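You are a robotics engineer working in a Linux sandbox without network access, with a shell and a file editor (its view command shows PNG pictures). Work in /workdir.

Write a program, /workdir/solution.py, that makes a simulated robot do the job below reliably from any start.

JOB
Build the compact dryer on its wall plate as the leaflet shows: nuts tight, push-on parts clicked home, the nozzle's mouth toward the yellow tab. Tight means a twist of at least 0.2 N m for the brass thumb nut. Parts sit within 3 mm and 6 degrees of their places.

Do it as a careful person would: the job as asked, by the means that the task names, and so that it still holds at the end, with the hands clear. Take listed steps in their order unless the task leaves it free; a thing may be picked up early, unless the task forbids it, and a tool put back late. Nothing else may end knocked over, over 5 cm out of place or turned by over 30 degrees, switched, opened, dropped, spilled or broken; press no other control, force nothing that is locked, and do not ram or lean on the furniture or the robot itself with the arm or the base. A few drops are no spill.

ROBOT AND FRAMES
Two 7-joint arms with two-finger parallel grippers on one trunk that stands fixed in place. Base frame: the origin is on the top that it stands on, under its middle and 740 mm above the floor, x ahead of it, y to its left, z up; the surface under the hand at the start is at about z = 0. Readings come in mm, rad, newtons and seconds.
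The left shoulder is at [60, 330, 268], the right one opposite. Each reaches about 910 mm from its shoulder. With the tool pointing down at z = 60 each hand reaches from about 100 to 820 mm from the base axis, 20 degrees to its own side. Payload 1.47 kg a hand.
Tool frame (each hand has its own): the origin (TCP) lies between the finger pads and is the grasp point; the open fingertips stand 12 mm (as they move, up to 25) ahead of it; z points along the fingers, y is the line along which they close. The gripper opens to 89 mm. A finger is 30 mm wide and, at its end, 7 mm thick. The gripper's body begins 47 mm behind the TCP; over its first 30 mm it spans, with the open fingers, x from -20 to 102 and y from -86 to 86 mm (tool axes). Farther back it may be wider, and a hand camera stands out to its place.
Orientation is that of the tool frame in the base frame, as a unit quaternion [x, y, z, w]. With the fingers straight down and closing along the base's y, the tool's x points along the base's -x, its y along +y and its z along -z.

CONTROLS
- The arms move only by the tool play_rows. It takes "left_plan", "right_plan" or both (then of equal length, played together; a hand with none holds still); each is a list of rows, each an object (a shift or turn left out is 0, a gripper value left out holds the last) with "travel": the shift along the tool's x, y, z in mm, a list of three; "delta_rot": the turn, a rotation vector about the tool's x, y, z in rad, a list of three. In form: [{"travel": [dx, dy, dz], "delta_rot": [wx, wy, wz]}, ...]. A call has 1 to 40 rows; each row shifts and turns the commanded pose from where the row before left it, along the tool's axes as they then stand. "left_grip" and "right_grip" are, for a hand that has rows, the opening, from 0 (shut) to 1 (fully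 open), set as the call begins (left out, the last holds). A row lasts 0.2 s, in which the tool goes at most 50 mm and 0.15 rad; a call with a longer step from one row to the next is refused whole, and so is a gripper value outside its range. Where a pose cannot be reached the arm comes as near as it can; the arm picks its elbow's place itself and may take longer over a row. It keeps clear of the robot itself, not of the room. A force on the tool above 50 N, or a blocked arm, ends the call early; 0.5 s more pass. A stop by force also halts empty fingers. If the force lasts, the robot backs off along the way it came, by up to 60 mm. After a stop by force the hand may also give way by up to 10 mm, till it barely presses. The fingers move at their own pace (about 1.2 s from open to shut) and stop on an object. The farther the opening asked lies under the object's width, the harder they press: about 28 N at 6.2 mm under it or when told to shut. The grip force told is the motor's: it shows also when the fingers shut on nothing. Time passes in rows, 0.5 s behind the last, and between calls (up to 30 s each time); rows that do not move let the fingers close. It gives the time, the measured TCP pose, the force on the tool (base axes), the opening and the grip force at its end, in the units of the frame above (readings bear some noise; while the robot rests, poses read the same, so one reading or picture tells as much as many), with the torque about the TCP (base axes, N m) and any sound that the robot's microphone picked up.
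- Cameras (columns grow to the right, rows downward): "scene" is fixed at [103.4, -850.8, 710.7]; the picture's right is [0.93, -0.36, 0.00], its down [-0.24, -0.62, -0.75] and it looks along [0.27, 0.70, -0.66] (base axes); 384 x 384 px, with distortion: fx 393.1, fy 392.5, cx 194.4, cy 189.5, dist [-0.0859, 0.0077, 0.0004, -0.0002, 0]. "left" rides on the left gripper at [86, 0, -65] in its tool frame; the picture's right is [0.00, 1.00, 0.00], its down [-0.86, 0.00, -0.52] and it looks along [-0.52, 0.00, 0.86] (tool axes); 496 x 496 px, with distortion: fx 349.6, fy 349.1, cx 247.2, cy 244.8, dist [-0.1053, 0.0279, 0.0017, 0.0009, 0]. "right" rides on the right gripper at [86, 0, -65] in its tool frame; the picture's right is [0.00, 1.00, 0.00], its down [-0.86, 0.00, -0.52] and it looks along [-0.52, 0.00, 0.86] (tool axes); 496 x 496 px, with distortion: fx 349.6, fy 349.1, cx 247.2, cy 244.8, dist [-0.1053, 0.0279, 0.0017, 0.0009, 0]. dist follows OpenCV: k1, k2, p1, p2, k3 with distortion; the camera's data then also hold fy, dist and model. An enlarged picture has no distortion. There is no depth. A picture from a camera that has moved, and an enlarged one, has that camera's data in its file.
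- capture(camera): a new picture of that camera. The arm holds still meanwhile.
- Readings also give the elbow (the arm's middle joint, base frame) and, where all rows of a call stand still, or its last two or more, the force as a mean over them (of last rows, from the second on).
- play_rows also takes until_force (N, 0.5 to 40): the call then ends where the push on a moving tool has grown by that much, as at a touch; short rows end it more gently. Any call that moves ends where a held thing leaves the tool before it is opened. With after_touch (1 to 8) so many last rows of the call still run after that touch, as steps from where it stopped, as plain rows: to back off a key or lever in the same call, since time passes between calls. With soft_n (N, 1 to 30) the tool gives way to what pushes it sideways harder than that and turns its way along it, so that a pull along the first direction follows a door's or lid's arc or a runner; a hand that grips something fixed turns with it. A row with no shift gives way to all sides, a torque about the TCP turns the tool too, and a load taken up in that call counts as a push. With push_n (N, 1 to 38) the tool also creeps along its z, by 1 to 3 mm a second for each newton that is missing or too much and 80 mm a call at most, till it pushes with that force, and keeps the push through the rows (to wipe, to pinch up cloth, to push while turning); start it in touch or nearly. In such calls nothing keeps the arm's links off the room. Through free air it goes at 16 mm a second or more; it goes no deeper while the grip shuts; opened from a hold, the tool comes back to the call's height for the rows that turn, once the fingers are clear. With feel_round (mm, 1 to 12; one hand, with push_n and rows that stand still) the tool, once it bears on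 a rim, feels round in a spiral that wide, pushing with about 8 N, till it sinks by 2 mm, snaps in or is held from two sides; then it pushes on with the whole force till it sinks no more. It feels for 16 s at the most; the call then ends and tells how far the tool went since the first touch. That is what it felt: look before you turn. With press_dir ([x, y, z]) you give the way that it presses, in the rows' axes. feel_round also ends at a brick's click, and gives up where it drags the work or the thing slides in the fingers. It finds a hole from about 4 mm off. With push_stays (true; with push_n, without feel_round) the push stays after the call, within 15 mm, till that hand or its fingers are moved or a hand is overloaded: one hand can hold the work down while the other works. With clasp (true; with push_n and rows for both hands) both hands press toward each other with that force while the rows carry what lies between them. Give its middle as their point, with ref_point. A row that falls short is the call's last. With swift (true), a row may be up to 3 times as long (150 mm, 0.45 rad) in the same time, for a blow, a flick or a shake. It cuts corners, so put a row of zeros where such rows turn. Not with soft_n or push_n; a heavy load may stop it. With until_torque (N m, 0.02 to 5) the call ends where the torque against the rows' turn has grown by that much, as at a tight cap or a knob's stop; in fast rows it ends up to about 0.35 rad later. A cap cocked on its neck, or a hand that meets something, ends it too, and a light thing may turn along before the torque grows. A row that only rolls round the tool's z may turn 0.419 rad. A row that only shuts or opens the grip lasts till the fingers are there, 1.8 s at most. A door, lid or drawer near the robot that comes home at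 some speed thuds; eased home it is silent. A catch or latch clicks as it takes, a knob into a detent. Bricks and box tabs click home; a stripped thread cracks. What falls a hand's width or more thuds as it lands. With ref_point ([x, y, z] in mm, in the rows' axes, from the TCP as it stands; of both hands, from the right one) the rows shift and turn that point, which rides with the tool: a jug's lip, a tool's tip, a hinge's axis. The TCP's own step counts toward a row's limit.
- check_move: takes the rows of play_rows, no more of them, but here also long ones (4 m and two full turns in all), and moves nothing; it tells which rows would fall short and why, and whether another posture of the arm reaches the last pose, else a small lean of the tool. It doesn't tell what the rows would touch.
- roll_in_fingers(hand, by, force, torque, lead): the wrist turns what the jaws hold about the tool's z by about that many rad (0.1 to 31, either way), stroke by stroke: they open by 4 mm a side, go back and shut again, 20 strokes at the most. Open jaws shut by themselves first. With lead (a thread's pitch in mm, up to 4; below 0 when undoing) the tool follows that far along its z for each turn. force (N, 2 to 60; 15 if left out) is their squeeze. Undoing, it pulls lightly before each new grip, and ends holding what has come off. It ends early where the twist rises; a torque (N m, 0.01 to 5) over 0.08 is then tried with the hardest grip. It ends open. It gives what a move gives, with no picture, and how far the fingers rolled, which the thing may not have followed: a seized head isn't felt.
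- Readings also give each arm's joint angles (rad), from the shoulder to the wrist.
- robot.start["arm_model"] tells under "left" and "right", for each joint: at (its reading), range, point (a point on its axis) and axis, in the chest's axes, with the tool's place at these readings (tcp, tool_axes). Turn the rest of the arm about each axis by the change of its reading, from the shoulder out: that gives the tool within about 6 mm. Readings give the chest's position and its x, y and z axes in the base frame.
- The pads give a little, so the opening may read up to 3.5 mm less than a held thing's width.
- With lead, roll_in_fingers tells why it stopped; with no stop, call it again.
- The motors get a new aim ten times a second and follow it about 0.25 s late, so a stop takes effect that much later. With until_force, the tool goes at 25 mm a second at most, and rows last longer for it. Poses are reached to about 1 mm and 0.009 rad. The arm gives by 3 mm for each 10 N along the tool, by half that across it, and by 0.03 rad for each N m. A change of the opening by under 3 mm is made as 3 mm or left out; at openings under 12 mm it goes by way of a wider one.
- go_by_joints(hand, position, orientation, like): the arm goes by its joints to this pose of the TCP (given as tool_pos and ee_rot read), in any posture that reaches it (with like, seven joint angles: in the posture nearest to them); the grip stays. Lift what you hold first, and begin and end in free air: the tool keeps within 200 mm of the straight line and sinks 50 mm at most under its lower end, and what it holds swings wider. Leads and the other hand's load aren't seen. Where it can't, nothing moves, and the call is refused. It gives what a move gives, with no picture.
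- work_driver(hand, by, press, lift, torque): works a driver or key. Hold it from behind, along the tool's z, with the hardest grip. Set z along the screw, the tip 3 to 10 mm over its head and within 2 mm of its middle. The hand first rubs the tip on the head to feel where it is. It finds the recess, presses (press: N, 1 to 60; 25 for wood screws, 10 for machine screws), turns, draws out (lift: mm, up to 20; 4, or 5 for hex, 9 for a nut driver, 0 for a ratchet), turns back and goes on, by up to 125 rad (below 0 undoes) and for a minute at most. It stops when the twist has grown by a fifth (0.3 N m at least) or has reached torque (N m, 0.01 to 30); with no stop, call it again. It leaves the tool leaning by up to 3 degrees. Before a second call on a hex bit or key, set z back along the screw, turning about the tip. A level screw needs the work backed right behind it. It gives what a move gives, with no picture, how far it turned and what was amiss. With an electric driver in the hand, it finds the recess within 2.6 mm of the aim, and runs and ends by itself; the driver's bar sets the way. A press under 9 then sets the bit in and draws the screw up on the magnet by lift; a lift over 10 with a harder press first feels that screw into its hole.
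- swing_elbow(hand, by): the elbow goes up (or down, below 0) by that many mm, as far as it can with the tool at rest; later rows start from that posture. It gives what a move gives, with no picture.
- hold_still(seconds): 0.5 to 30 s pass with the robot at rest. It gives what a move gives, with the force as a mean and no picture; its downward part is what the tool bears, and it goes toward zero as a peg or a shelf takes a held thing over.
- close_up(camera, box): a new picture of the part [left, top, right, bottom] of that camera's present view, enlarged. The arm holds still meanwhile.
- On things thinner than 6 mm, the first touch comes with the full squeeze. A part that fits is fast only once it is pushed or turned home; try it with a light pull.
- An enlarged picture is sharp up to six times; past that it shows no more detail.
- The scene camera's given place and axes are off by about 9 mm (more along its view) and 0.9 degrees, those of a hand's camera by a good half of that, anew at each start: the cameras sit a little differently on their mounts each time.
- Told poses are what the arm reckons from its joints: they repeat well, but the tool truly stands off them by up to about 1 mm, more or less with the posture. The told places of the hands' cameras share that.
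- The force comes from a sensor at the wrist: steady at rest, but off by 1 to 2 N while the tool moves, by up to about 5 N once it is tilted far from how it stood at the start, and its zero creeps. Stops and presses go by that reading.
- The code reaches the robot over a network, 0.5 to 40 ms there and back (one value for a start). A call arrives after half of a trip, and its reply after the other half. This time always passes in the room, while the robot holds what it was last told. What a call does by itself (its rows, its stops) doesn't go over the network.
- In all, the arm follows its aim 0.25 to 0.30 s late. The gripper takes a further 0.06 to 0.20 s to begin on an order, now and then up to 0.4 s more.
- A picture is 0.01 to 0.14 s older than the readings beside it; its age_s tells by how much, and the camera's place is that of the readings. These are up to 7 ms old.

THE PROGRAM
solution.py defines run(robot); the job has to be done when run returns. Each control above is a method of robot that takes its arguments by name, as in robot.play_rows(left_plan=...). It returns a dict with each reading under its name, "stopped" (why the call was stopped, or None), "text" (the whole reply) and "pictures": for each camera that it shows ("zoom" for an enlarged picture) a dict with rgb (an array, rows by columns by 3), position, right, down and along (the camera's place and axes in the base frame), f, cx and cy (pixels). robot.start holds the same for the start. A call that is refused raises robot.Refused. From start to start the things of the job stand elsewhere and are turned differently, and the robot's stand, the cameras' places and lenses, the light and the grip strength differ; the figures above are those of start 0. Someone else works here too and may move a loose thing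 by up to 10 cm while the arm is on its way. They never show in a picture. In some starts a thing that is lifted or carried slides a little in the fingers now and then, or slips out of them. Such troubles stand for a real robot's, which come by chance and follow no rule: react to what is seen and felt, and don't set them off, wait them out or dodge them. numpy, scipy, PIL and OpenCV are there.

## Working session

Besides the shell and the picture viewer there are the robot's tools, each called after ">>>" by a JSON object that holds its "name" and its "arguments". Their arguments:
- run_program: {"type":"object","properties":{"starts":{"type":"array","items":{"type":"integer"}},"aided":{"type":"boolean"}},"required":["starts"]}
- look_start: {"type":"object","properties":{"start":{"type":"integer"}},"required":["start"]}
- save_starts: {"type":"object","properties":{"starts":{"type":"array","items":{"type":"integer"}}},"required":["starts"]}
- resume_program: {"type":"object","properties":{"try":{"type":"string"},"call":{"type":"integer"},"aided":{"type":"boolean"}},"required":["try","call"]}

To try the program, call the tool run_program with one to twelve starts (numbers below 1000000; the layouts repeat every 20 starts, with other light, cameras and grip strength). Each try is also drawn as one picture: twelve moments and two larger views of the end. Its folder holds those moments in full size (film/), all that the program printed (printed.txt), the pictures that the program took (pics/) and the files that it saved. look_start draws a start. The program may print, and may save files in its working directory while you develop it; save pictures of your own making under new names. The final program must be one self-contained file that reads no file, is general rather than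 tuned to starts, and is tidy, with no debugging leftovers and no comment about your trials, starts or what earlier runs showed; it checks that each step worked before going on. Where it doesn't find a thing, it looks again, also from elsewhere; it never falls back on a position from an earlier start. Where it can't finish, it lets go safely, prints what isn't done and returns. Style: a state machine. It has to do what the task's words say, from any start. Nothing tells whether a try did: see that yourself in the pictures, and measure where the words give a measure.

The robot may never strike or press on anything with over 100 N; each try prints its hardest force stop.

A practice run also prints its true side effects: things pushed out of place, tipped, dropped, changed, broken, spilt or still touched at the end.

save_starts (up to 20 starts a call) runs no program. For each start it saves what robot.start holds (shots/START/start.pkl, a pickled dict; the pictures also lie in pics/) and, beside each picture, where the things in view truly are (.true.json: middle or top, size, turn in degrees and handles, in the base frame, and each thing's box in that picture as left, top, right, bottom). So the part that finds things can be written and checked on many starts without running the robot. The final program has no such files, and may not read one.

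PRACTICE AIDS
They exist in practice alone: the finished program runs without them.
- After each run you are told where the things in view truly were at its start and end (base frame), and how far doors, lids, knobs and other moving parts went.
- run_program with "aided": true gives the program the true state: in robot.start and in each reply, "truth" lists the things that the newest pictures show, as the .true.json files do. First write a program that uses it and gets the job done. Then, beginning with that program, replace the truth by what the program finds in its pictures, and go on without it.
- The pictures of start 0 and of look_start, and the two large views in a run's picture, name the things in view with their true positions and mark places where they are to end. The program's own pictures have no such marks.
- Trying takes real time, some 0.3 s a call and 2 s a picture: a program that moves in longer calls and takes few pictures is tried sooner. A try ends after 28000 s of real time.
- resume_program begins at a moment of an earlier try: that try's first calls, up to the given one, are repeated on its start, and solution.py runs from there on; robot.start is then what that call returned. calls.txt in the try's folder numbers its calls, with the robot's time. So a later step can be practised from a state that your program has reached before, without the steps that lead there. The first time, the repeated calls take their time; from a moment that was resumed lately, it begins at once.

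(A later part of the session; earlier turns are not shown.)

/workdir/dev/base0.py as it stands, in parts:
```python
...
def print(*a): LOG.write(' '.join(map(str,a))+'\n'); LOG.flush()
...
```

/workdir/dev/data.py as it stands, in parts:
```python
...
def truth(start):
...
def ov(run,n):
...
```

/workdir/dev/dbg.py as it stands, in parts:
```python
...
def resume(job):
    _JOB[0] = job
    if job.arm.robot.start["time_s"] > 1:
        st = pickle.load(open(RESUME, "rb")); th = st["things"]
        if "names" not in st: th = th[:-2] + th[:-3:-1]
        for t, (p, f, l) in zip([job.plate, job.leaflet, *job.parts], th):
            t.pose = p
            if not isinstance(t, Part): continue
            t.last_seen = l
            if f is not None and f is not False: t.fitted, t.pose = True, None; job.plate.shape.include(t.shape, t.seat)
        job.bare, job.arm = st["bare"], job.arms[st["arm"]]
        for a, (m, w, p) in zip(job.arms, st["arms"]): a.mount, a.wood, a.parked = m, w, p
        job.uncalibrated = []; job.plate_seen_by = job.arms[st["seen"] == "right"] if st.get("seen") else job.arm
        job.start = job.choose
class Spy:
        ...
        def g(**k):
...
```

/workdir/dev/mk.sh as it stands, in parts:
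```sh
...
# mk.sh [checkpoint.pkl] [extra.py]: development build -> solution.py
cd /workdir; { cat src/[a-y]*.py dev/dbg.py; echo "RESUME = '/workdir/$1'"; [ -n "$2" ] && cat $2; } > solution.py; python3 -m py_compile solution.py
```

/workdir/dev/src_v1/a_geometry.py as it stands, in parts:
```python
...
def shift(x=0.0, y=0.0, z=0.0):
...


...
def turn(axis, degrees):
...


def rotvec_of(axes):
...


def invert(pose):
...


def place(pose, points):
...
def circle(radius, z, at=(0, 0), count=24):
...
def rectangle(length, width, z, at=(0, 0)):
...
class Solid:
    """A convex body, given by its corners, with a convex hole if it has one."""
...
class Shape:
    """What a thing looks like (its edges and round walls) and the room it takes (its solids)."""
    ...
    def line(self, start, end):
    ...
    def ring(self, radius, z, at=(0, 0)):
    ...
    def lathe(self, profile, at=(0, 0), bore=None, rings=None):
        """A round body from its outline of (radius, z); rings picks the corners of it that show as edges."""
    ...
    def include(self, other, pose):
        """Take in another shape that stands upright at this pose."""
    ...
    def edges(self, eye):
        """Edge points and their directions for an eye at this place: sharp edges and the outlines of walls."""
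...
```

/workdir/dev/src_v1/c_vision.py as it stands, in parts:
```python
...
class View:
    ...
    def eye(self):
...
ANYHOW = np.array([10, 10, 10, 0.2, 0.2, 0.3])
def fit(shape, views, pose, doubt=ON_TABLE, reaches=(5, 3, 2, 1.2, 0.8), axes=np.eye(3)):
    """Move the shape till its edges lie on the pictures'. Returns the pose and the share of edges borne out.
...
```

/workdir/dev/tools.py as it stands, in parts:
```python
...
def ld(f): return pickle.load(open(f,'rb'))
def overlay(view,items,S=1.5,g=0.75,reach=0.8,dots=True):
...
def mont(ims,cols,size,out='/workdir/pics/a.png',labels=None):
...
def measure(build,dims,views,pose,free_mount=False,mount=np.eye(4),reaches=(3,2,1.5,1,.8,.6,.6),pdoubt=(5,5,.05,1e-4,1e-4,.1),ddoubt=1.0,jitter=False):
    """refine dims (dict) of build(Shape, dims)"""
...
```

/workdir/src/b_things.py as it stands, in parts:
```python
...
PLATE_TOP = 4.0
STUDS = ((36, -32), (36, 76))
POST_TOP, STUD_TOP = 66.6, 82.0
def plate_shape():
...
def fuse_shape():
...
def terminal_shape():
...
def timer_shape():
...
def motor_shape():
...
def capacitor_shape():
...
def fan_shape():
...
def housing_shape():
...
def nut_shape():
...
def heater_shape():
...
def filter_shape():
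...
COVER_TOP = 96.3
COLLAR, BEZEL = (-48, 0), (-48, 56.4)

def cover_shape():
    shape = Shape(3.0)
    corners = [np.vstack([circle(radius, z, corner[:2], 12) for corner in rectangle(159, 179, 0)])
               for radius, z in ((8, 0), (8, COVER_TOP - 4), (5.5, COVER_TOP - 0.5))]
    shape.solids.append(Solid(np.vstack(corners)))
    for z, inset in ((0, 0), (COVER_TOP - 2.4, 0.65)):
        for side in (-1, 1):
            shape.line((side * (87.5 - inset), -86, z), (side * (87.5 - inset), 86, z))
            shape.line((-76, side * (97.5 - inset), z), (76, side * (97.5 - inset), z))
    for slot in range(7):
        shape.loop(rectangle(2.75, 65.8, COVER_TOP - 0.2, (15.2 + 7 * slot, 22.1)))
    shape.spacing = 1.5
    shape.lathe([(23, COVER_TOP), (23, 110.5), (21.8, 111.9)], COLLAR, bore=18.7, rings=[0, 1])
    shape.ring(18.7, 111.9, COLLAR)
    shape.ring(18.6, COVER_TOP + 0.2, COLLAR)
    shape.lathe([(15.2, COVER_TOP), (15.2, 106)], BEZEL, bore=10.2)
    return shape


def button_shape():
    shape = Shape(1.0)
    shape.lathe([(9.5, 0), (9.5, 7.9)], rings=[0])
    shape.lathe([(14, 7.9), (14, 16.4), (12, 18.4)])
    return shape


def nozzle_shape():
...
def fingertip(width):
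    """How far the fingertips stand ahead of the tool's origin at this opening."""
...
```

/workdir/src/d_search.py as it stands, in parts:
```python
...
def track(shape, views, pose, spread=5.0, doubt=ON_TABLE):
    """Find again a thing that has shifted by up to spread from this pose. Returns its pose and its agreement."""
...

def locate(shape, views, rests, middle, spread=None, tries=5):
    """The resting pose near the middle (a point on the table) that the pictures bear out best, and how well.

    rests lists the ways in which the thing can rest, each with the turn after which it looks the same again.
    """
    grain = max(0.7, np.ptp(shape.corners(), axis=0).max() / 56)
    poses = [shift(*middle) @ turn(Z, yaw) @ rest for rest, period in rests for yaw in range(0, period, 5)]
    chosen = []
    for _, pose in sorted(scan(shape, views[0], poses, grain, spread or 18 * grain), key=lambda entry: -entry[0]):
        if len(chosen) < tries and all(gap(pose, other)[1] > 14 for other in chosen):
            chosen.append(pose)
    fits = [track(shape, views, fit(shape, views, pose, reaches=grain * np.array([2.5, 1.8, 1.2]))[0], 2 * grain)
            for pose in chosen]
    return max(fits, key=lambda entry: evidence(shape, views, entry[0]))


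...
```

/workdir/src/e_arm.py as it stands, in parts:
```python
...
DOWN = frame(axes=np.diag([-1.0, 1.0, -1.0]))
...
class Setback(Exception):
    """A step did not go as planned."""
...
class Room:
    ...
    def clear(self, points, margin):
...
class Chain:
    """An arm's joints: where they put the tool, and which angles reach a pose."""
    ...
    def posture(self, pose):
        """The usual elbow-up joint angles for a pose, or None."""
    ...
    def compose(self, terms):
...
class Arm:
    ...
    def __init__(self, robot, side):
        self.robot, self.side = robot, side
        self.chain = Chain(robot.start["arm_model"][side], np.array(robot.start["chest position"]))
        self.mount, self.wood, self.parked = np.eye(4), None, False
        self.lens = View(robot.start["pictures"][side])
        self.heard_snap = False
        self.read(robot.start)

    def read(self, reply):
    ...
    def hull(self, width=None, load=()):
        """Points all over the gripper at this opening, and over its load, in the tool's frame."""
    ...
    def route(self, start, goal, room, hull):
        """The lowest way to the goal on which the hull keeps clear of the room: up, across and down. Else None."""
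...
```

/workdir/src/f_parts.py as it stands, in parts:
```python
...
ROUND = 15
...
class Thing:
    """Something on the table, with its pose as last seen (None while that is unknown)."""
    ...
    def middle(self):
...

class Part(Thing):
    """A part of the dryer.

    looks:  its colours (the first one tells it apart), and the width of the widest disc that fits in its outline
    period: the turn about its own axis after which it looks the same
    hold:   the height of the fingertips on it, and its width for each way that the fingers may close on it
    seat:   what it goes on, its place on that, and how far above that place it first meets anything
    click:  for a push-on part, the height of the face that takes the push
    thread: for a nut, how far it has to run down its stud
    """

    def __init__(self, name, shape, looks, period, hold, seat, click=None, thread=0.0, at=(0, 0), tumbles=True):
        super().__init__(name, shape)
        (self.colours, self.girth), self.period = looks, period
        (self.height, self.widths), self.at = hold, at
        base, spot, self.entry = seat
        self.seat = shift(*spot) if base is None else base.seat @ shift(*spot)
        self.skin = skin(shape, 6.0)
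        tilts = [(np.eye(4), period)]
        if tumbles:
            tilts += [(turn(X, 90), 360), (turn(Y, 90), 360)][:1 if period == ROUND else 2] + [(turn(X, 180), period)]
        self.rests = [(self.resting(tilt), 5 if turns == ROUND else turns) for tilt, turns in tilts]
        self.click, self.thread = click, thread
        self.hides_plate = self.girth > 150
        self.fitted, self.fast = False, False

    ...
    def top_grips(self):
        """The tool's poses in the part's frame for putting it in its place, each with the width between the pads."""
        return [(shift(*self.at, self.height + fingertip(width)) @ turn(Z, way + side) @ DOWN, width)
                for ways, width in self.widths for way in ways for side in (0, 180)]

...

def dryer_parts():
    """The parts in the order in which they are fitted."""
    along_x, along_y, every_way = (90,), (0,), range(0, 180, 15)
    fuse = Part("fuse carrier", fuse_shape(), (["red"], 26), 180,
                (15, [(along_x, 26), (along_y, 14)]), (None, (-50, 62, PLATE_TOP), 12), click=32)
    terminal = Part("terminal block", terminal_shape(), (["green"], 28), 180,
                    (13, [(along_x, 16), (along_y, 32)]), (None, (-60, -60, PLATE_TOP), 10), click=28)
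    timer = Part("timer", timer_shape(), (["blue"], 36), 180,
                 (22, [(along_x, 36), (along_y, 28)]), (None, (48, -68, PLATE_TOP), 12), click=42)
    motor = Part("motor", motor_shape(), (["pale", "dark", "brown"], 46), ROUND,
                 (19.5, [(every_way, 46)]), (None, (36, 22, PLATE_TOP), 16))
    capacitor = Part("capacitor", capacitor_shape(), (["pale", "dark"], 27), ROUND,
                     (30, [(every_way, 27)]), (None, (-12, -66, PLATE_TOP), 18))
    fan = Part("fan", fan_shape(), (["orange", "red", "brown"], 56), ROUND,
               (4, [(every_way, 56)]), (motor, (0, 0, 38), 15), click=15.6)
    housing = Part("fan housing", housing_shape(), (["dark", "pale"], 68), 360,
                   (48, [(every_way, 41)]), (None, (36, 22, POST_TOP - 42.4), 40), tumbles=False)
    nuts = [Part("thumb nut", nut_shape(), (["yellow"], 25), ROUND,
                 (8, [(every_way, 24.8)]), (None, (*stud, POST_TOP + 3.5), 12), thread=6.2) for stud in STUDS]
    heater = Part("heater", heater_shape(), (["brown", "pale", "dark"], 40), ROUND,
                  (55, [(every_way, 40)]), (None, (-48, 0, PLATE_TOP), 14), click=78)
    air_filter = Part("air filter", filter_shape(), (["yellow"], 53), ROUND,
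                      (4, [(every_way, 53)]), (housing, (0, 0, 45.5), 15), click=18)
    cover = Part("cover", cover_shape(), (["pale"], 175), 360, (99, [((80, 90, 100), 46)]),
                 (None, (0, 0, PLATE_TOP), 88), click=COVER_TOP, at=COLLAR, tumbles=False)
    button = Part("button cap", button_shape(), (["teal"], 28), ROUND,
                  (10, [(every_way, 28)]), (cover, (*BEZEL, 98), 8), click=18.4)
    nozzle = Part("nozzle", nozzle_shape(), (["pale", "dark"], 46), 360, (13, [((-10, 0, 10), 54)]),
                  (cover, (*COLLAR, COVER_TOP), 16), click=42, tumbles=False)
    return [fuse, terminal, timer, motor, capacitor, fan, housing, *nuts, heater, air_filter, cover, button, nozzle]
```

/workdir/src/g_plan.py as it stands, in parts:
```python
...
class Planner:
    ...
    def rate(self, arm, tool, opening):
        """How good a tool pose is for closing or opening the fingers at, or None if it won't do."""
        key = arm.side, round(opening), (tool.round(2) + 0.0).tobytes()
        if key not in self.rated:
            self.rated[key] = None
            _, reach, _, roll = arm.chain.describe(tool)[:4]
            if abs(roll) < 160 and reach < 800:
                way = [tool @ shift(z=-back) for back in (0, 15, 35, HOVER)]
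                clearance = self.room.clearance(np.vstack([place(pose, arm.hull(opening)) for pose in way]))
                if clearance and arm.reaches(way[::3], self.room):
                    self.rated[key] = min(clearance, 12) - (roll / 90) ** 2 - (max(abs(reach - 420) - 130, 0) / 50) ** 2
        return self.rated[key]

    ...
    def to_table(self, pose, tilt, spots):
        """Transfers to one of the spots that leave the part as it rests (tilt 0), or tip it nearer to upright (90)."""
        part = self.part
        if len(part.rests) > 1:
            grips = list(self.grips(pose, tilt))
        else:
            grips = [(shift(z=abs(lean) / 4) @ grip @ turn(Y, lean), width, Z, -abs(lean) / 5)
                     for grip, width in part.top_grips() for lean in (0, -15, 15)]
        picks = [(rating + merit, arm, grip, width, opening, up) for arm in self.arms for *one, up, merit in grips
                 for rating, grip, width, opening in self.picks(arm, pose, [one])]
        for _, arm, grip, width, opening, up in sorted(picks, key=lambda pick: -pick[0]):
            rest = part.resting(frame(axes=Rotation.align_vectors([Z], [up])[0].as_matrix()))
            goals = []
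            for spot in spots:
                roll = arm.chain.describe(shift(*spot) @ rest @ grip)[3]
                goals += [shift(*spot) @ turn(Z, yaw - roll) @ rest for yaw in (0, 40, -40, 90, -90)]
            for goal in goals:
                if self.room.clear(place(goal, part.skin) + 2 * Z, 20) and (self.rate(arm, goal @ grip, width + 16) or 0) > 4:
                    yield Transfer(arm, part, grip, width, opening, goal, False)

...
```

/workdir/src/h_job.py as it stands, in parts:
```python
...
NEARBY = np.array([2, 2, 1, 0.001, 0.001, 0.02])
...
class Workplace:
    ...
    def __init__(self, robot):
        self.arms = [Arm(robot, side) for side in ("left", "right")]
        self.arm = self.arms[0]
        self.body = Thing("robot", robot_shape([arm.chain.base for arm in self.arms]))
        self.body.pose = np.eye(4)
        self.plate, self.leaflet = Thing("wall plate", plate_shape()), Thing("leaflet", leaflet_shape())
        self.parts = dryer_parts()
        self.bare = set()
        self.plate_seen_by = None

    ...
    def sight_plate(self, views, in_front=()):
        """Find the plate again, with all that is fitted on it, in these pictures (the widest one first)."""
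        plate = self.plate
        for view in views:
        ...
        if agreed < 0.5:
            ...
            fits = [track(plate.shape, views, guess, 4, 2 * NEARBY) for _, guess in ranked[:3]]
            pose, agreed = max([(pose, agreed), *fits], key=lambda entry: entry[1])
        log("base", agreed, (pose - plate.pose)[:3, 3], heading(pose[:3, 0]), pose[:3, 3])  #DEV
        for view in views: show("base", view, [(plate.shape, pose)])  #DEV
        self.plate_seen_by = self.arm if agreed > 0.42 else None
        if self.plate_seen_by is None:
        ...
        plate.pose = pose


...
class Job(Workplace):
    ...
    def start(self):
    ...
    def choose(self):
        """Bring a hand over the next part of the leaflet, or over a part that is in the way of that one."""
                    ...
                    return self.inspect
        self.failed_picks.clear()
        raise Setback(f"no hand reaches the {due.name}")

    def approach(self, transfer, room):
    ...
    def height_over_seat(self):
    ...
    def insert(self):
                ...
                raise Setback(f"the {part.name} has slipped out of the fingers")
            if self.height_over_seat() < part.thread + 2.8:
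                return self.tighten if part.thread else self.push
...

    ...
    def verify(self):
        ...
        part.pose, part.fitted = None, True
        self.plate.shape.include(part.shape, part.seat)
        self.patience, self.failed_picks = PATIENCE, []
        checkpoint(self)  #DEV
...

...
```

View /workdir/pics/a.png

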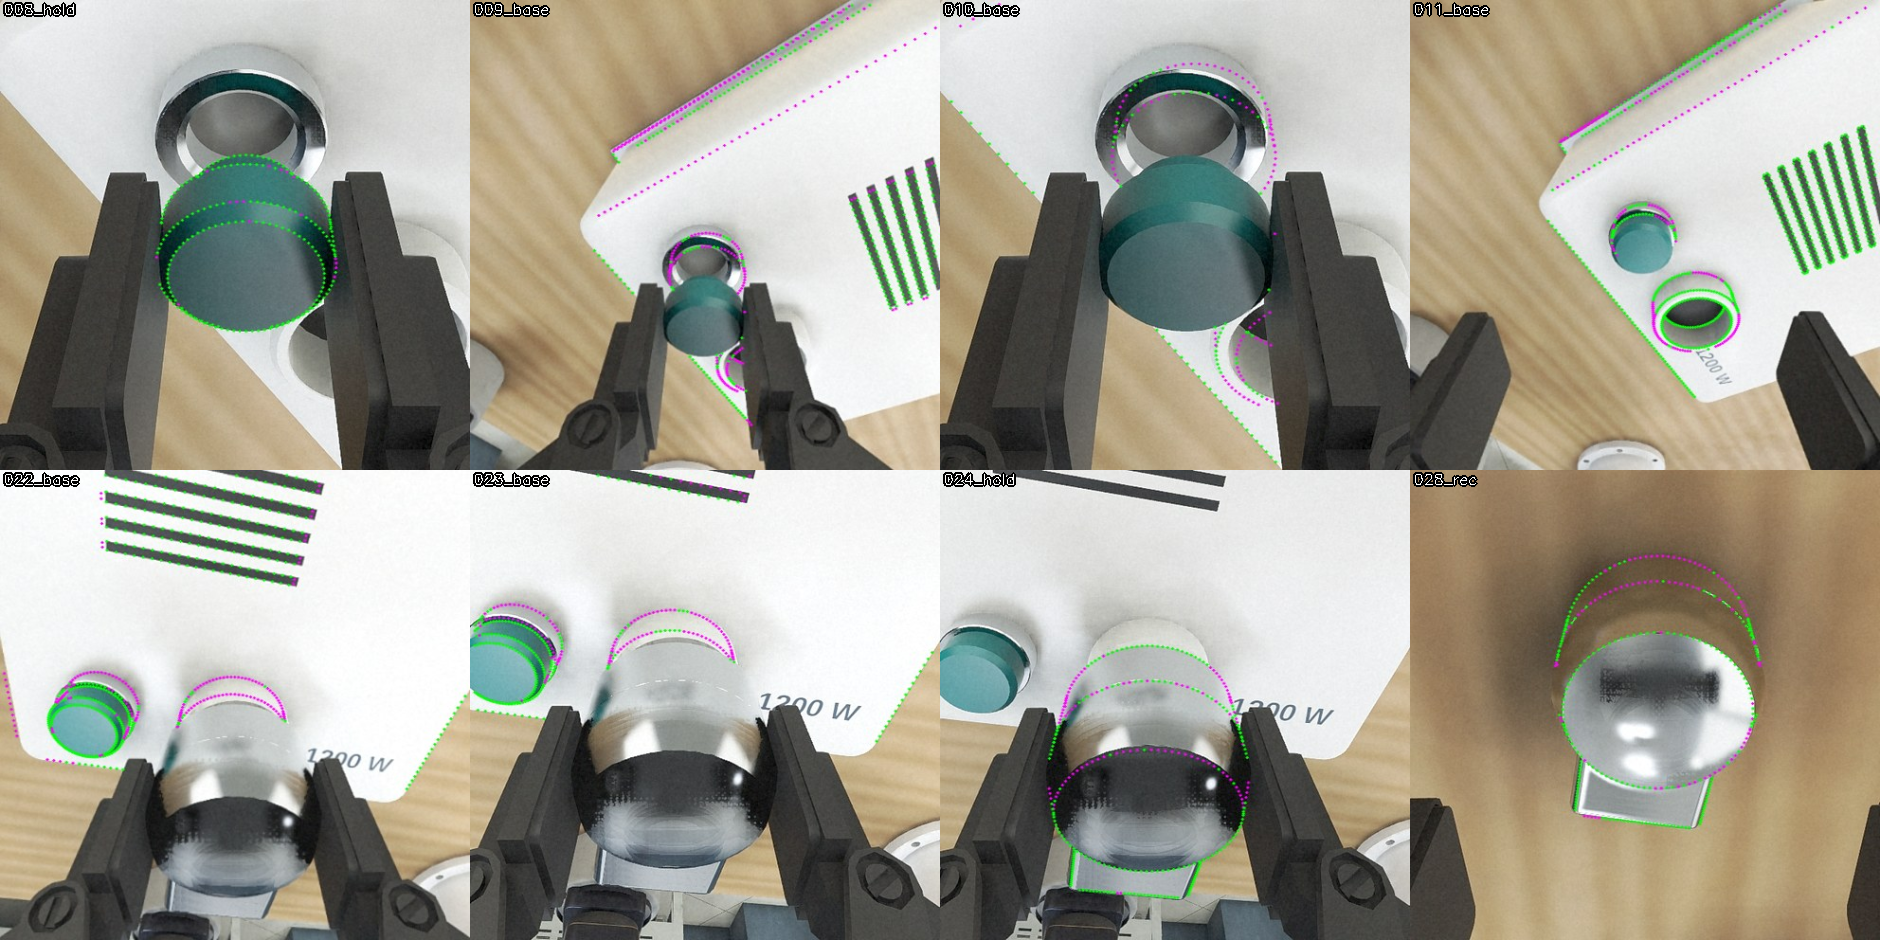

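```bash
cd /workdir; cat > dev/m_cover2.py <<'EOF'
exec(open('/workdir/dev/data.py').read())
def build(S,d):
    shape = S(2.0); T=96.3
    corners = [np.vstack([circle(radius, z, corner[:2], 12) for corner in rectangle(159, 179, 0)])
               for radius, z in ((8, 0), (8, T - 4), (5.5, T - 0.5))]
    shape.solids.append(Solid(np.vstack(corners)))
    for z, inset in ((0, 0), (d['ez'], d['ins'])):
        for side in (-1, 1):
            shape.line((side * (87.5 - inset), -86, z), (side * (87.5 - inset), 86, z))
            shape.line((-76, side * (97.5 - inset), z), (76, side * (97.5 - inset), z))
    for slot in range(7):
        r=rectangle(d['sw'], d['sl'], d['sz'], (d['sx'] + 7 * slot, d['sy']))
        for k in range(4):
            shape.spacing=0.6 if k%2==0 else 4; shape.line(r[k],r[(k+1)%4])
    shape.spacing = 1.0
    C=(d['cx'],d['cy']); B=(d['bx'],d['by'])
    shape.lathe([(d['co'], T), (d['co'], d['ct'])], C, bore=18.7)
    shape.ring(d['ci'], d['ct2'], C)
    shape.ring(d['ci2'], d['cz'], C)
    shape.lathe([(d['bo'], T), (d['bo'], d['bt'])], B, bore=10.5)
    shape.ring(d['bi'], d['bt2'], B)
    shape.ring(d['bj'], d['bt3'], B)
    return shape
ims=[]
D=dict(ez=93.9,ins=.65,sw=2.75,sl=65.8,sz=96.1,sx=15.2,sy=22.1,cx=-48,cy=0,bx=-48,by=56.2,co=23,ct=110.5,ci=18.7,ct2=111.9,ci2=18.6,cz=96.5,bo=15.2,bt=105.3,bi=11.8,bt2=106,bj=10.1,bt3=104.3)
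V=[]; sh=build(Shape,D); but=button_shape()
for run,n,P in [('017',n,None) for n in (77,78,83,86)]+[('018',n,shift(365.6,-9,5.3)) for n in (9,10,11)]:
    v=ov(run,n); P0=v.p if P is None else P
    if run=='018' and n<11: v.blockers.append((but,v.tool@v.d['held']))
    if n==11: v.blockers.append((but,P@shift(-48,56.4,97.5)))
    P,a=max((fit(sh,[v],shift(x,y,z)@P0,ANYHOW*(1 if run=='017' else .1),(2,1.2,.8)) for x in (-1.5,0,1.5) for y in (-1.5,0,1.5) for z in (0,2)),key=lambda e:e[1]); print(n,a,P[:3,3],np.degrees(rotvec_of(P)))
    v.told=invert(P)@v.pose; v.pose=v.told; v.blockers=[(b,invert(P)@p) for b,p in v.blockers]; V.append(v)
sh,P,M=measure(build,D,V,np.eye(4),reaches=(1.2,1,.8,.6),pdoubt=(.1,.1,.1,.001,.001,.001),jitter=0.4,ddoubt=.4)
for v in (V[1],V[5]): ims.append(overlay(v,[(sh,P)],S=2,g=1.6))
mont(ims,2,900)
EOF
python3 dev/m_cover2.py
```

```text
77 0.7693819803056834 [488.08 375.67   1.01] [ 0.01 -0.11 15.22]
78 0.7722552344614678 [364.14  -8.78 105.92] [-0.01 -0.37 -0.05]
83 0.7792976281095879 [365.48 -10.78   7.01] [ 0.07  0.03 -0.82]
86 0.7450796815020578 [365.31 -10.48   5.32] [ 0.19  0.22 -0.85]
9 0.5492118531341038 [366.26  -8.57   5.67] [-0.04 -0.37 -0.3 ]
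10 0.6961801987659085 [367.22  -7.07   7.55] [-0.96 -0.31  0.37]
11 0.74119653946455 [365.72  -9.19   5.57] [-0.08 -0.3  -0.21]
dims {'ez': 93.62, 'ins': 0.63, 'sw': 2.83, 'sl': 65.7, 'sz': 96.0, 'sx': 15.23, 'sy': 22.26, 'cx': -48.13, 'cy': 0.19, 'bx': -47.99, 'by': 56.74, 'co': 22.93, 'ct': 110.47, 'ci': 18.74, 'ct2': 111.71, 'ci2': 18.59, 'cz': 96.31, 'bo': 15.24, 'bt': 105.7, 'bi': 11.76, 'bt2': 105.72, 'bj': 10.25, 'bt3': 104.1}
pose [-0.01 -0.05  0.02] -0.0 agree 0.78
jit [ 0.01  0.04  0.01 -0.02  0.06  0.05  0.02  0.08 -0.02  0.06  0.08 -0.12  0.02  0.31 -0.19  0.04  0.18 -0.06]
```

View /workdir/pics/a.png

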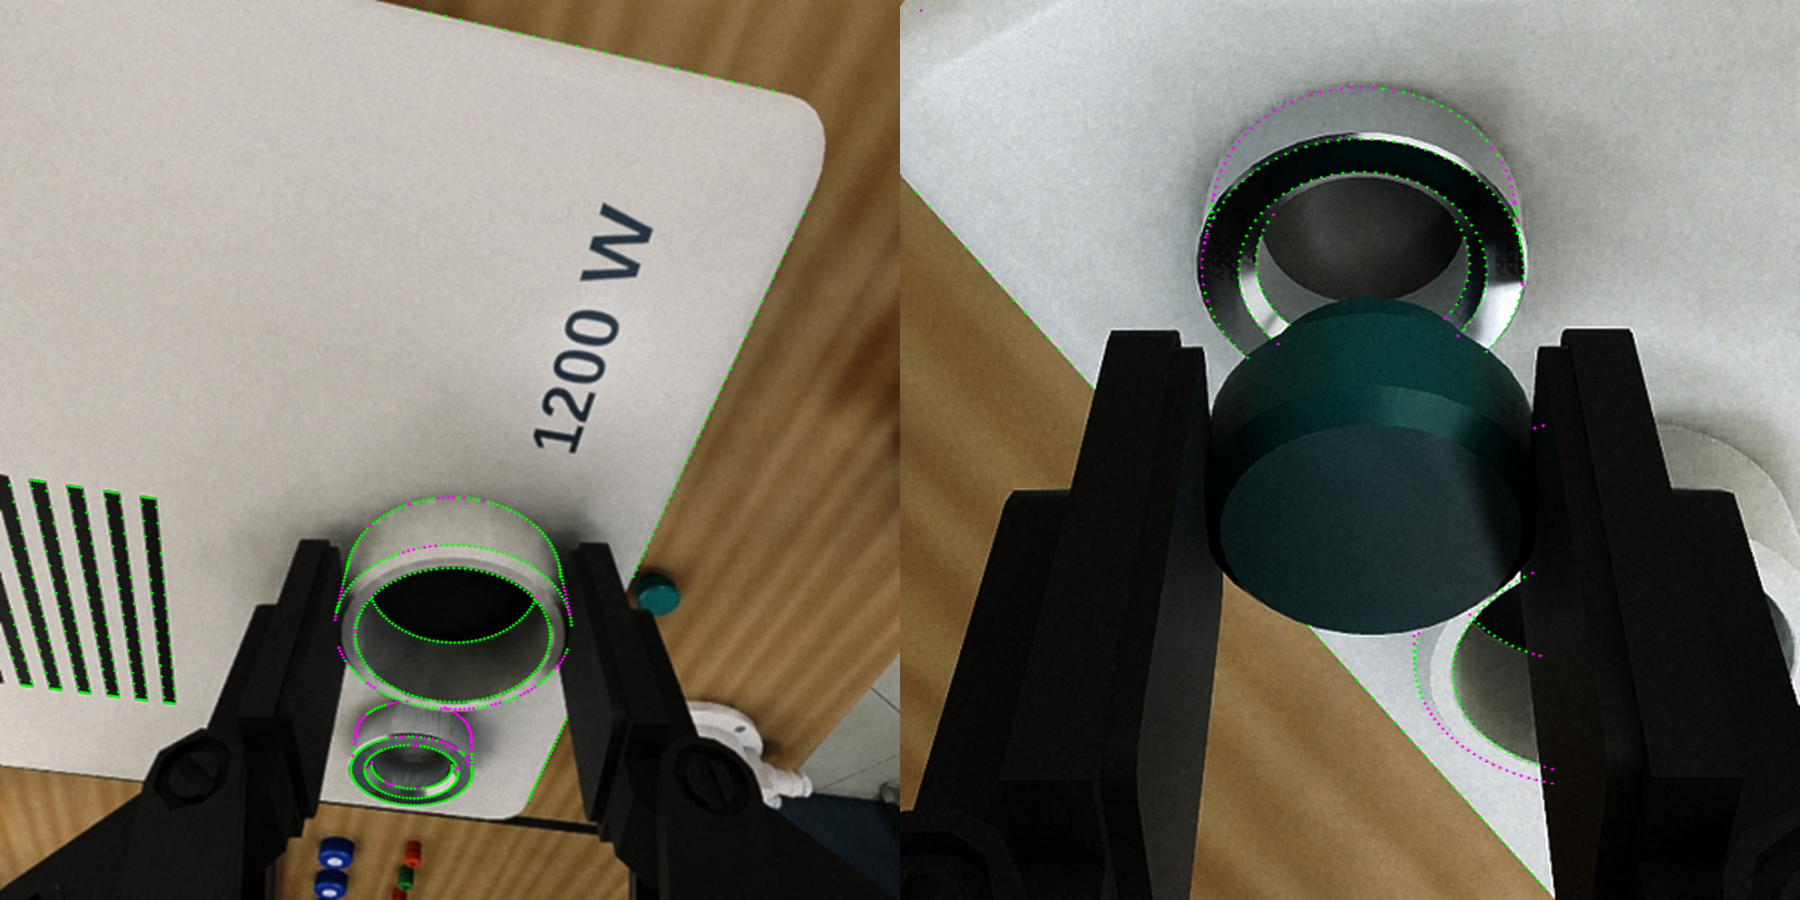

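```bash
cd /workdir; python3 - <<'EOF'
s=open('src/b_things.py').read()
s=s.replace("COLLAR, BEZEL = (-48, 0), (-48, 56.4)","COLLAR, BEZEL = (-48, 0), (-48, 56.7)")
a=s.index("    for z, inset in ((0, 0), (COVER_TOP - 2.4"); b=s.index("def button_shape")
s=s[:a]+'''    for z, inset in ((0, 0), (COVER_TOP - 2.6, 0.65)):
        for side in (-1, 1):
            shape.line((side * (87.5 - inset), -86, z), (side * (87.5 - inset), 86, z))
            shape.line((-76, side * (97.5 - inset), z), (76, side * (97.5 - inset), z))
    for slot in range(7):
        outline = rectangle(2.8, 65.7, COVER_TOP - 0.25, (15.3 + 7 * slot, 22.1))
        for side, shape.spacing in enumerate((0.6, 5.0, 0.6, 5.0)):
            shape.line(outline[side - 4], outline[side - 3])
    shape.spacing = 1.2
    shape.lathe([(22.95, COVER_TOP), (22.95, 110.5), (21.8, 111.8)], COLLAR, bore=18.7, rings=[0, 1])
    shape.lathe([(15.25, COVER_TOP), (15.25, 105.7)], BEZEL, bore=10.5, rings=[1])
    for radius, z, at in ((18.7, 111.8, COLLAR), (18.6, 96.4, COLLAR), (11.75, 105.7, BEZEL), (10.25, 104.1, BEZEL)):
        shape.ring(radius, z, at)
    return shape


'''+s[b:]
open('src/b_things.py','w').write(s)
s=open('src/d_search.py').read()
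s=s.replace('''def locate(''','''def settle(shape, views, found, doubt):
    """Improve on a fit (a pose and its agreement) that may have caught on the wrong ones of close edges."""
    for step in circle(1.3, 0, count=6):
        other = fit(shape, views, shift(*step) @ found[0], doubt, (1.1, 0.9, 0.8))
        found = max(found, other, key=lambda entry: entry[1])
    return found


def locate(''')
open('src/d_search.py','w').write(s)
EOF
cat > dev/t_track.py <<'EOF'
exec(open('/workdir/dev/data.py').read())
import time
rng=np.random.default_rng(0)
for run,ns in (('014',None),('017',None),('018',None)):
    fs=sorted(glob.glob(f'/workdir/runs/{run}_start0/ov/*_base.pkl')); nums=[int(os.path.basename(f)[:3]) for f in fs]
    pairs=[n for n in nums if n+1 in nums and (n-1 not in nums or n-2 in nums and n-3 not in nums)]
    for n in pairs[:9 if run!='018' else 3]:
        V=[ov(run,n),ov(run,n+1)]; V.sort(key=lambda v:v.focal); d=V[0].d
        if d['held'] is None or d['part']=='cover': continue
        parts=dryer_parts(); names=[p.name for p in parts]; k=names.index(d['part']); sh=plate_shape()
        for p in parts[:k]: sh.include(p.shape,p.seat)
        for v in V: v.blockers.append((parts[k].shape,v.tool@d['held']))
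        A=[];B=[];t=[0,0]
        for i in range(5):
            P=shift(*rng.uniform(-2.5,2.5,2),rng.uniform(-.7,.7))@V[0].p@turn(Z,rng.uniform(-.6,.6))
            t0=time.time(); f=track(sh,V,P,4,NEARBY); t1=time.time(); g=settle(sh,V,f,NEARBY); t[0]+=t1-t0; t[1]+=time.time()-t1
            A.append([*(f[0]@parts[k].seat)[:3,3],f[1]]); B.append([*(g[0]@parts[k].seat)[:3,3],g[1]])
        A,B=np.array(A),np.array(B); print(run,n,d['part'][:8],'track',np.ptp(A[:,:3],axis=0),A[:,3].min().round(2),A[:,3].max().round(2),'settle',np.ptp(B[:,:3],axis=0),B[:,3].min().round(2),B[:,3].max().round(2),B[:,:3].mean(0),np.round(t,1)/5)
st=ld('/workdir/shots/0/start.pkl'); ch=Chain(st['arm_model']['left'],np.array(st['chest position'])); print(ch.limits.T)
for z in (30,100,200):
    print(z,[(r,None if (j:=ch.posture(ch.compose([0,r,z,0,0,0]))) is None else j[[1,3,5]].round(2).tolist()) for r in (120,150,180,210,240)])
EOF
python3 dev/t_track.py
```

```text
014 7 terminal track [0.   0.   0.02] 0.75 0.75 settle [0.   0.   0.02] 0.75 0.75 [305.34 -70.21   4.7 ] [0.06 0.2 ]
014 19 timer track [0.   0.01 0.03] 0.74 0.74 settle [0.   0.01 0.03] 0.74 0.74 [412.23 -77.33   4.1 ] [0.06 0.2 ]
014 25 motor track [0.   0.01 0.02] 0.73 0.73 settle [0.   0.01 0.02] 0.73 0.73 [400.87  11.26   4.43] [0.12 0.48]
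014 31 capacito track [0.   0.   0.01] 0.78 0.78 settle [0.   0.   0.01] 0.78 0.78 [352.85 -74.75   5.11] [0.12 0.48]
014 39 fan track [10.49  2.16  0.53] 0.09 0.11 settle [10.66  3.46  1.01] 0.1 0.12 [422.63  46.19  46.68] [0.2  0.84]
014 42 fan track [ 4.69 11.22  0.82] 0.11 0.12 settle [ 6.44 12.37  0.97] 0.11 0.12 [421.04  42.59  46.21] [0.2  0.84]
014 45 fan track [ 6.2  10.37  1.48] 0.1 0.12 settle [ 5.72 11.48  1.36] 0.12 0.12 [422.93  41.74  46.47] [0.2  0.84]
014 51 fan hous track [0.08 0.01 0.01] 0.68 0.68 settle [0.12 0.07 0.03] 0.68 0.68 [400.85  12.74  24.57] [0.36 1.44]
014 60 thumb nu track [0.16 0.16 0.28] 0.49 0.5 settle [0.13 0.28 0.36] 0.49 0.5 [401.18 -41.12  71.15] [0.28 1.2 ]
017 4 fan track [1.69 0.19 0.42] 0.39 0.65 settle [0.26 0.39 0.5 ] 0.62 0.65 [400.9   11.82  43.08] [0.2 0.8]
017 7 fan track [0.01 0.01 0.05] 0.74 0.74 settle [0.01 0.01 0.05] 0.74 0.74 [401.09  11.37  43.29] [0.2  0.84]
017 18 fan hous track [0.03 0.01 0.03] 0.74 0.74 settle [0.14 0.08 0.06] 0.74 0.74 [401.53  12.47  24.61] [0.38 1.48]
017 29 thumb nu track [2.08 0.71 1.05] 0.43 0.57 settle [0.23 0.21 0.48] 0.57 0.57 [400.87 -40.82  71.37] [0.28 1.2 ]
017 43 thumb nu track [0.01 0.   0.03] 0.6 0.61 settle [0.01 0.   0.03] 0.6 0.61 [400.   -42.02  70.9 ] [0.18 0.74]
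018 9 button c track [0.05 0.31 0.06] 0.58 0.58 settle [0.2  0.3  0.08] 0.58 0.58 [317.82  48.21 103.33] [0.5  2.12]
018 22 nozzle track [0.27 0.9  0.42] 0.58 0.64 settle [0.29 0.2  0.43] 0.63 0.64 [317.51  -8.06 102.01] [0.54 2.3 ]
018 25 nozzle track [0.24 0.98 0.41] 0.6 0.67 settle [0.01 0.04 0.03] 0.67 0.67 [317.71  -7.77 101.76] [0.54 2.36]
[[-3.05 -2.02 -3.05 -0.05 -3.05 -1.66 -3.05]
 [ 3.05  2.06  3.05  3.16  3.05  3.11  3.05]]
30 [(120, None), (150, None), (180, None), (210, None), (240, [-0.31, 3.06, 0.39])]
100 [(120, None), (150, None), (180, None), (210, [-0.82, 3.09, 0.88]), (240, [-0.64, 3.0, 0.78])]
200 [(120, [-1.51, 2.99, 1.67]), (150, [-1.34, 2.96, 1.52]), (180, [-1.16, 2.91, 1.38]), (210, [-0.99, 2.86, 1.27]), (240, [-0.84, 2.79, 1.19])]
```

```bash
cd /workdir; python3 - <<'EOF'
s=open('src/f_parts.py').read()
s=s.replace("    hold:   the height of the fingertips on it, and its width for each way that the fingers may close on it\n","    holds:  the ways in which the fingers may close on it, with its width there and the height of the fingertips\n")
s=s.replace("looks, period, hold, seat,","looks, period, holds, seat,").replace("(self.height, self.widths), self.at = hold, at","self.holds, self.at = holds, at")
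s=s.replace('''        return [(shift(*self.at, self.height + fingertip(width)) @ turn(Z, way + side) @ DOWN, width)
                for ways, width in self.widths for way in ways for side in (0, 180)]''','''        return [(shift(*self.at, height + fingertip(width)) @ turn(Z, way + side) @ DOWN, width)
                for ways, width, height in self.holds for way in ways for side in (0, 180)]''')
a=s.index("def dryer_parts")
s=s[:a]+'''def dryer_parts():
    """The parts in the order in which they are fitted."""
    along_x, along_y, every_way = (90,), (0,), range(0, 180, 15)
    fuse = Part("fuse carrier", fuse_shape(), (["red"], 26), 180,
                [(along_x, 26, 15), (along_y, 14, 15)], (None, (-50, 62, PLATE_TOP), 12), click=32)
    terminal = Part("terminal block", terminal_shape(), (["green"], 28), 180,
                    [(along_x, 16, 13), (along_y, 32, 13)], (None, (-60, -60, PLATE_TOP), 10), click=28)
    timer = Part("timer", timer_shape(), (["blue"], 36), 180,
                 [(along_x, 36, 22), (along_y, 28, 22)], (None, (48, -68, PLATE_TOP), 12), click=42)
    motor = Part("motor", motor_shape(), (["pale", "dark", "brown"], 46), ROUND,
                 [(every_way, 46, 19.5)], (None, (36, 22, PLATE_TOP), 16))
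    capacitor = Part("capacitor", capacitor_shape(), (["pale", "dark"], 27), ROUND,
                     [(every_way, 27, 30)], (None, (-12, -66, PLATE_TOP), 18))
    fan = Part("fan", fan_shape(), (["orange", "red", "brown"], 56), ROUND,
               [(every_way, 56, 4)], (motor, (0, 0, 38), 15), click=15.6)
    housing = Part("fan housing", housing_shape(), (["dark", "pale"], 68), 360,
                   [(every_way, 41, 48), ((45, 55, 65), 69, 22)], (None, (36, 22, POST_TOP - 42.4), 40), tumbles=False)
    nuts = [Part("thumb nut", nut_shape(), (["yellow"], 25), ROUND,
                 [(every_way, 24.8, 8)], (None, (*stud, POST_TOP + 3.5), 12), thread=6.2) for stud in STUDS]
    heater = Part("heater", heater_shape(), (["brown", "pale", "dark"], 40), ROUND,
                  [(every_way, 40, 55)], (None, (-48, 0, PLATE_TOP), 14), click=78)
    air_filter = Part("air filter", filter_shape(), (["yellow"], 53), ROUND,
                      [(every_way, 53, 4)], (housing, (0, 0, 46), 15), click=18)
    cover = Part("cover", cover_shape(), (["pale"], 175), 360, [((80, 90, 100), 46, 99)],
                 (None, (0, 0, PLATE_TOP + 1.5), 88), click=COVER_TOP, at=COLLAR, tumbles=False)
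    button = Part("button cap", button_shape(), (["teal"], 28), ROUND,
                  [(every_way, 28, 10)], (None, (*BEZEL, PLATE_TOP + 98.5), 8), click=18.4)
    nozzle = Part("nozzle", nozzle_shape(), (["pale", "dark"], 46), 360, [(range(-30, 31, 10), 54, 12)],
                  (None, (*COLLAR, PLATE_TOP + COVER_TOP + 3), 13), click=42, tumbles=False)
    return [fuse, terminal, timer, motor, capacitor, fan, housing, *nuts, heater, air_filter, cover, button, nozzle]
'''
s=s.replace("(None, (0, 0, PLATE_TOP + 1.5), 88)","(None, (0, 0, PLATE_TOP), 88)").replace("(None, (*BEZEL, PLATE_TOP + 98.5), 8)","(cover, (*BEZEL, 98), 8)").replace("(None, (*COLLAR, PLATE_TOP + COVER_TOP + 3), 13)","(cover, (*COLLAR, COVER_TOP + 2.5), 14)")
open('src/f_parts.py','w').write(s)

s=open('src/g_plan.py').read()
s=s.replace('''                    self.rated[key] = min(clearance, 12) - (roll / 90) ** 2 - (max(abs(reach - 420) - 130, 0) / 50) ** 2
''','''                    wrist = place(tool, (0, 0, -220))[:2]
                    from_other_arm = np.linalg.norm(wrist - arm.chain.base * (1, -1))
                    strains = roll / 90, max(abs(reach - 420) - 130, 0) / 50, max(240 - from_other_arm, 0) / 20
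                    self.rated[key] = min(clearance, 12) - np.square(strains).sum()
''')
s=s.replace("for grip, width in part.top_grips() for lean in (0, -15, 15)]","for grip, width in part.top_grips() for lean in (0, -15, 15, -30, 30) if abs(lean) < 20 or width > 50]")
open('src/g_plan.py','w').write(s)

s=open('src/h_job.py').read()
s=s.replace('''            pose, agreed = max([(pose, agreed), *fits], key=lambda entry: entry[1])
''','''            pose, agreed = max([(pose, agreed), *fits], key=lambda entry: entry[1])
        if agreed < 0.7:
            pose, agreed = settle(plate.shape, views, (pose, agreed), NEARBY)
''')
s=s.replace('''        self.failed_picks.clear()
        raise Setback(f"no hand reaches the {due.name}")
''','''        if not self.failed_picks:
            raise Setback(f"no hand reaches the {due.name}")
        self.failed_picks.clear()
        return self.choose
''')
s=s.replace("if self.height_over_seat() < part.thread + 2.8:","if self.height_over_seat() < part.thread + (3.6 if part.click else 2.8):")
s=s.replace("self.plate.shape.include(part.shape, part.seat)\n","self.plate.take_in(part)\n")
s=s.replace('Thing("wall plate", plate_shape())','Assembly("wall plate", plate_shape())')
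open('src/h_job.py','w').write(s)
s=open('src/f_parts.py').read()
s=s.replace('''class Part(Thing):''','''class Assembly(Thing):
    """The wall plate with all that is fitted on it."""

    def take_in(self, part):
        if part.hides_plate:
            board, self.shape = self.shape.solids[:2], Shape()
            self.shape.solids = board
        self.shape.include(part.shape, part.seat)


class Part(Thing):''')
open('src/f_parts.py','w').write(s)
s=open('dev/dbg.py').read()
s=s.replace("job.plate.shape.include(t.shape, t.seat)","job.plate.take_in(t)")
open('dev/dbg.py','w').write(s)
EOF
cat > dev/t_plan.py <<'EOF'
exec(open('/workdir/dev/data.py').read())
import time
def log(*a): pass
class R:
    Refused=KeyError
    def __init__(s,L): s.start=ld(f'/workdir/shots/{L}/start.pkl')
KIND=['fuse','terminal','timer','motor','capacitor','fan','housing','nut','nut','heater','filter','cover','button','nozzle']
def setup(L,rng):
    job=Job(R(L)); T=truth(L)
    for a in job.arms: a.aim=a.pose=a.chain.aside; a.parked=True
    def get(k):
        for t in T:
            if t['kind']==k: T.remove(t); return t
    tk=lambda t:[v for k,v in t.items() if k.startswith('turn')][0]
    t=get('plate'); job.plate.pose=shift(*t['centre'][:2])@turn(Z,tk(t)+90)@shift(8)
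    t=get('leaflet'); job.leaflet.pose=shift(*t['centre'][:2])@turn(Z,tk(t)+90)@shift(-96) if t else job.plate.pose@shift(180)
    for p,k in zip(job.parts,KIND):
        t=get(k)
        if t is None: continue
        rest=min(p.rests[:3 if p.period==180 else 2],key=lambda r:abs(place(r[0],p.centre)[2]-t['centre'][2]))[0]
        p.pose=shift(*t['centre'][:2])@turn(Z,tk(t)+90 if rest[2,2]>.5 else rng.uniform(0,360))@rest
    py=job.plate.pose[1,3]
    job.bare={(x,y) for x in range(100,600,20) for y in range(-800,801,20) if py-530<y<py+440}
    return job
def sim(L,seed):
    job=setup(L,np.random.default_rng(seed)); out=[]; t0=time.time()
    def travel(arm,goal,room,then=()):
        return arm.route(arm.chain.aside,goal,room,arm.hull(60)) is not None
    job.travel=travel; job.sight_plate=lambda *a:None
    for a in job.arms: a.look=lambda *a:None
    job.plate_seen_by=job.arm
    for p,k in zip(job.parts,KIND):
        if p.pose is None: p.fitted=True; job.plate.take_in(p); out.append(k+'?'); continue
        s=''
        for i in range(8):
            job.patience=20
            try: job.choose()
            except Setback as e: s+='FAIL@'+str(p.middle().round()); break
            tr=job.transfer; q=tr.part; pick=q.pose@tr.grip
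            d=np.linalg.norm(place(pick,(0,0,-220))[:2]-tr.arm.chain.base*(1,-1))
            s+=(tr.arm.side[0].upper() if tr.final else tr.arm.side[0])+('' if q is p else f'[{q.name[:4]}]')+(f'({d:.0f})' if d<220 else '')
            if tr.final: break
            q.pose=tr.goal
        else: s+='LOOP'
        out.append(k[:4]+':'+s); p.pose=None; p.fitted=True; job.plate.take_in(p)
    print(L,seed,f'{time.time()-t0:.0f}s',' '.join(out),flush=True)
if __name__=='__main__':
    for L in map(int,sys.argv[2:]): sim(L,int(sys.argv[1]))
EOF
(OMP_NUM_THREADS=1 python3 dev/t_plan.py 0 0 1 2 3 4 5 6 7 8 9 > /tmp/p1.txt 2>&1 & OMP_NUM_THREADS=1 python3 dev/t_plan.py 0 10 11 12 13 14 15 16 17 18 19 > /tmp/p2.txt 2>&1; wait); cat /tmp/p1.txt /tmp/p2.txt
```

```text
Traceback (most recent call last):
  File "/workdir/dev/t_plan.py", line 48, in <module>
    for L in map(int,sys.argv[2:]): sim(L,int(sys.argv[1]))
                                    ~~~^^^^^^^^^^^^^^^^^^^^
  File "/workdir/dev/t_plan.py", line 26, in sim
    job=setup(L,np.random.default_rng(seed)); out=[]; t0=time.time()
  File "/workdir/dev/t_plan.py", line 15, in setup
    t=get('plate'); job.plate.pose=shift(*t['centre'][:2])@turn(Z,tk(t)+90)@shift(8)
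                                                                  ~~^^^
  File "/workdir/dev/t_plan.py", line 14, in <lambda>
    tk=lambda t:[v for k,v in t.items() if k.startswith('turn')][0]
                ~~~~~~~~~~~~~~~~~~~~~~~~~~~~~~~~~~~~~~~~~~~~~~~~^^^
IndexError: list index out of range
Traceback (most recent call last):
  File "/workdir/dev/t_plan.py", line 48, in <module>
    for L in map(int,sys.argv[2:]): sim(L,int(sys.argv[1]))
                                    ~~~^^^^^^^^^^^^^^^^^^^^
  File "/workdir/dev/t_plan.py", line 26, in sim
    job=setup(L,np.random.default_rng(seed)); out=[]; t0=time.time()
  File "/workdir/dev/t_plan.py", line 15, in setup
    t=get('plate'); job.plate.pose=shift(*t['centre'][:2])@turn(Z,tk(t)+90)@shift(8)
                                                                  ~~^^^
  File "/workdir/dev/t_plan.py", line 14, in <lambda>
    tk=lambda t:[v for k,v in t.items() if k.startswith('turn')][0]
                ~~~~~~~~~~~~~~~~~~~~~~~~~~~~~~~~~~~~~~~~~~~~~~~~^^^
IndexError: list index out of range
```

```bash
cd /workdir; python3 -c "
exec(open('dev/data.py').read()); print(truth(0)[0])"; sed -i "s/if k.startswith('turn')/if 'yaw' in k or 'turn' in k or 'deg' in k/" dev/t_plan.py; (OMP_NUM_THREADS=1 python3 dev/t_plan.py 0 0 1 2 3 4 5 6 7 8 9 > /tmp/p1.txt 2>&1 & OMP_NUM_THREADS=1 python3 dev/t_plan.py 0 10 11 12 13 14 15 16 17 18 19 > /tmp/p2.txt 2>&1; wait); cat /tmp/p1.txt /tmp/p2.txt
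```

```text
{'name': 'white capacitor', 'centre': [221.0, 101.0, 26.0], 'size': [27.0, 27.0, 52.0], 'yaw': 28.0, 'tilt': 0, 'foot_top_z': [0.0, 52.0], 'kind': 'capacitor'}
0 0 12s fuse:rr(193)L term:rL(211) time:rR moto:L capa:R fan:L hous:R nut:rL nut:lL(201) heat:lL filt:R cove:L butt:R(195) nozz:R(178)
1 0 11s fuse:rL term:rrL time:rlR moto:R capa:L(199) fan:R hous:R nut:R nut:R heater? filt:rR cove:L butt:R nozz:rL
2 0 7s fuse:rrR(177) term:lL(203) time:rl(217)R moto:R capa:L fan:L(177) hous:R nut:L nut:R heat:L filt:R cove:L butt:R nozz:lR
3 0 8s fuse:r(176)R term:rrR time:ll(158)L(208) moto:R capa:R fan:L(152) hous:R nut:L(146) nut:lL(180) heat:lrR(182) filt:L cove:L butt:L nozz:R
4 0 8s fuse:lrL(219) term:rL time:rR moto:R capa:L(168) fan:L hous:R nut:R nut:L heat:lR filt:R cove:lL butt:R(202) nozz:FAIL@[203. 378.  21.]
5 0 11s fuse:r(198)rL term:rL(212) time:lR motor? capa:R fan:R hous:R nut:L(150) nut:R heat:ll(174)L filt:rL cove:L butt:L nozz:R(220)
6 0 18s fuse:l[nozz]lrR term:lR time:lR moto:R capa:L fan:L hous:R nut:L nut:L heat:lrR filt:L(212) cove:lR butt:r(203)R nozz:lR
7 0 15s fuse:rlR(205) terminal? timer? moto:L capa:R fan:L hous:L nut:R nut:L heat:llR filt:L cove:lR butt:lR nozz:lR
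8 0 9s fuse:rr(133)R term:lR time:rR moto:R capa:R fan:L hous:R nut:R nut:R heat:lrR filt:L cove:L butt:L nozz:FAIL@[178. 463.  21.]
9 0 14s fuse:rr(189)R term:l(214)lL(163) time:rR moto:L(180) capa:R fan:R hous:R nut:R nut:L(211) heat:lL filt:rR cove:L butt:L nozz:R(183)
10 0 11s fuse:lr(188)R term:r(153)R time:rlR moto:L capa:L fan:rL hous:R nut:R nut:L heat:lL filt:R cove:L butt:R(173) nozz:r(210)R
11 0 6s fuse? term:ll(210)L time:rrL moto:R capacitor? fan:R hous:R nut:L nut:L heat:lR filt:L(170) cove:L butt:R nozz:R(130)
12 0 12s fuse:lrL term:rlR time:rR moto:R capa:L fan:L hous:R nut:rL(180) nut:R heat:rlR filt:rR cove:L butt:L nozz:R(169)
13 0 10s fuse? term:lL time:rR moto:lL capa:R fan:L hous:L nut:R nut:R heat:rlR filt:L cove:lR butt:R(154) nozz:lR
14 0 7s fuse:r[nozz]rr(181)R term:rL time:lR moto:L capa:L fan:R hous:R nut:R nut:R heat:lR filt:L cove:L butt:L nozz:R
15 0 14s fuse:r(216)L term:llllllllLOOP time:rR moto:L capa:L fan:lL hous:R nut:R nut:L heat:rR(158) filt:L cove:L butt:L nozz:r(213)L
16 0 10s fuse:llR(157) term:rL time:lrR moto:R capa:L(216) fan:R hous:R nut:L nut:L heat:lrL filt:R cove:L butt:L nozz:R(218)
17 0 13s fuse:r(208)rllllllLOOP term:l[moto](219)FAIL@[ 87. -66.   8.] time:llR moto:L capa:L fan:L(132) hous:R nut:R nut:lL(178) heat:lR filt:R cove:L butt:R(198) nozz:R
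18 0 17s fuse:rlR term:rR time:R moto:L capa:lL fan:L(158) hous:R nut:lL(177) nut:L heat:lrR filt:R cove:lL butt:R nozz:FAIL@[163. 472.  21.]
19 0 19s fuse:rrrrrrrrLOOP terminal? time:rlR(177) moto:L(177) capa:L fan:rL hous:R nut:R nut? heat:lR filt:rL(202) cove:L butt:L nozz:rR(204)
```

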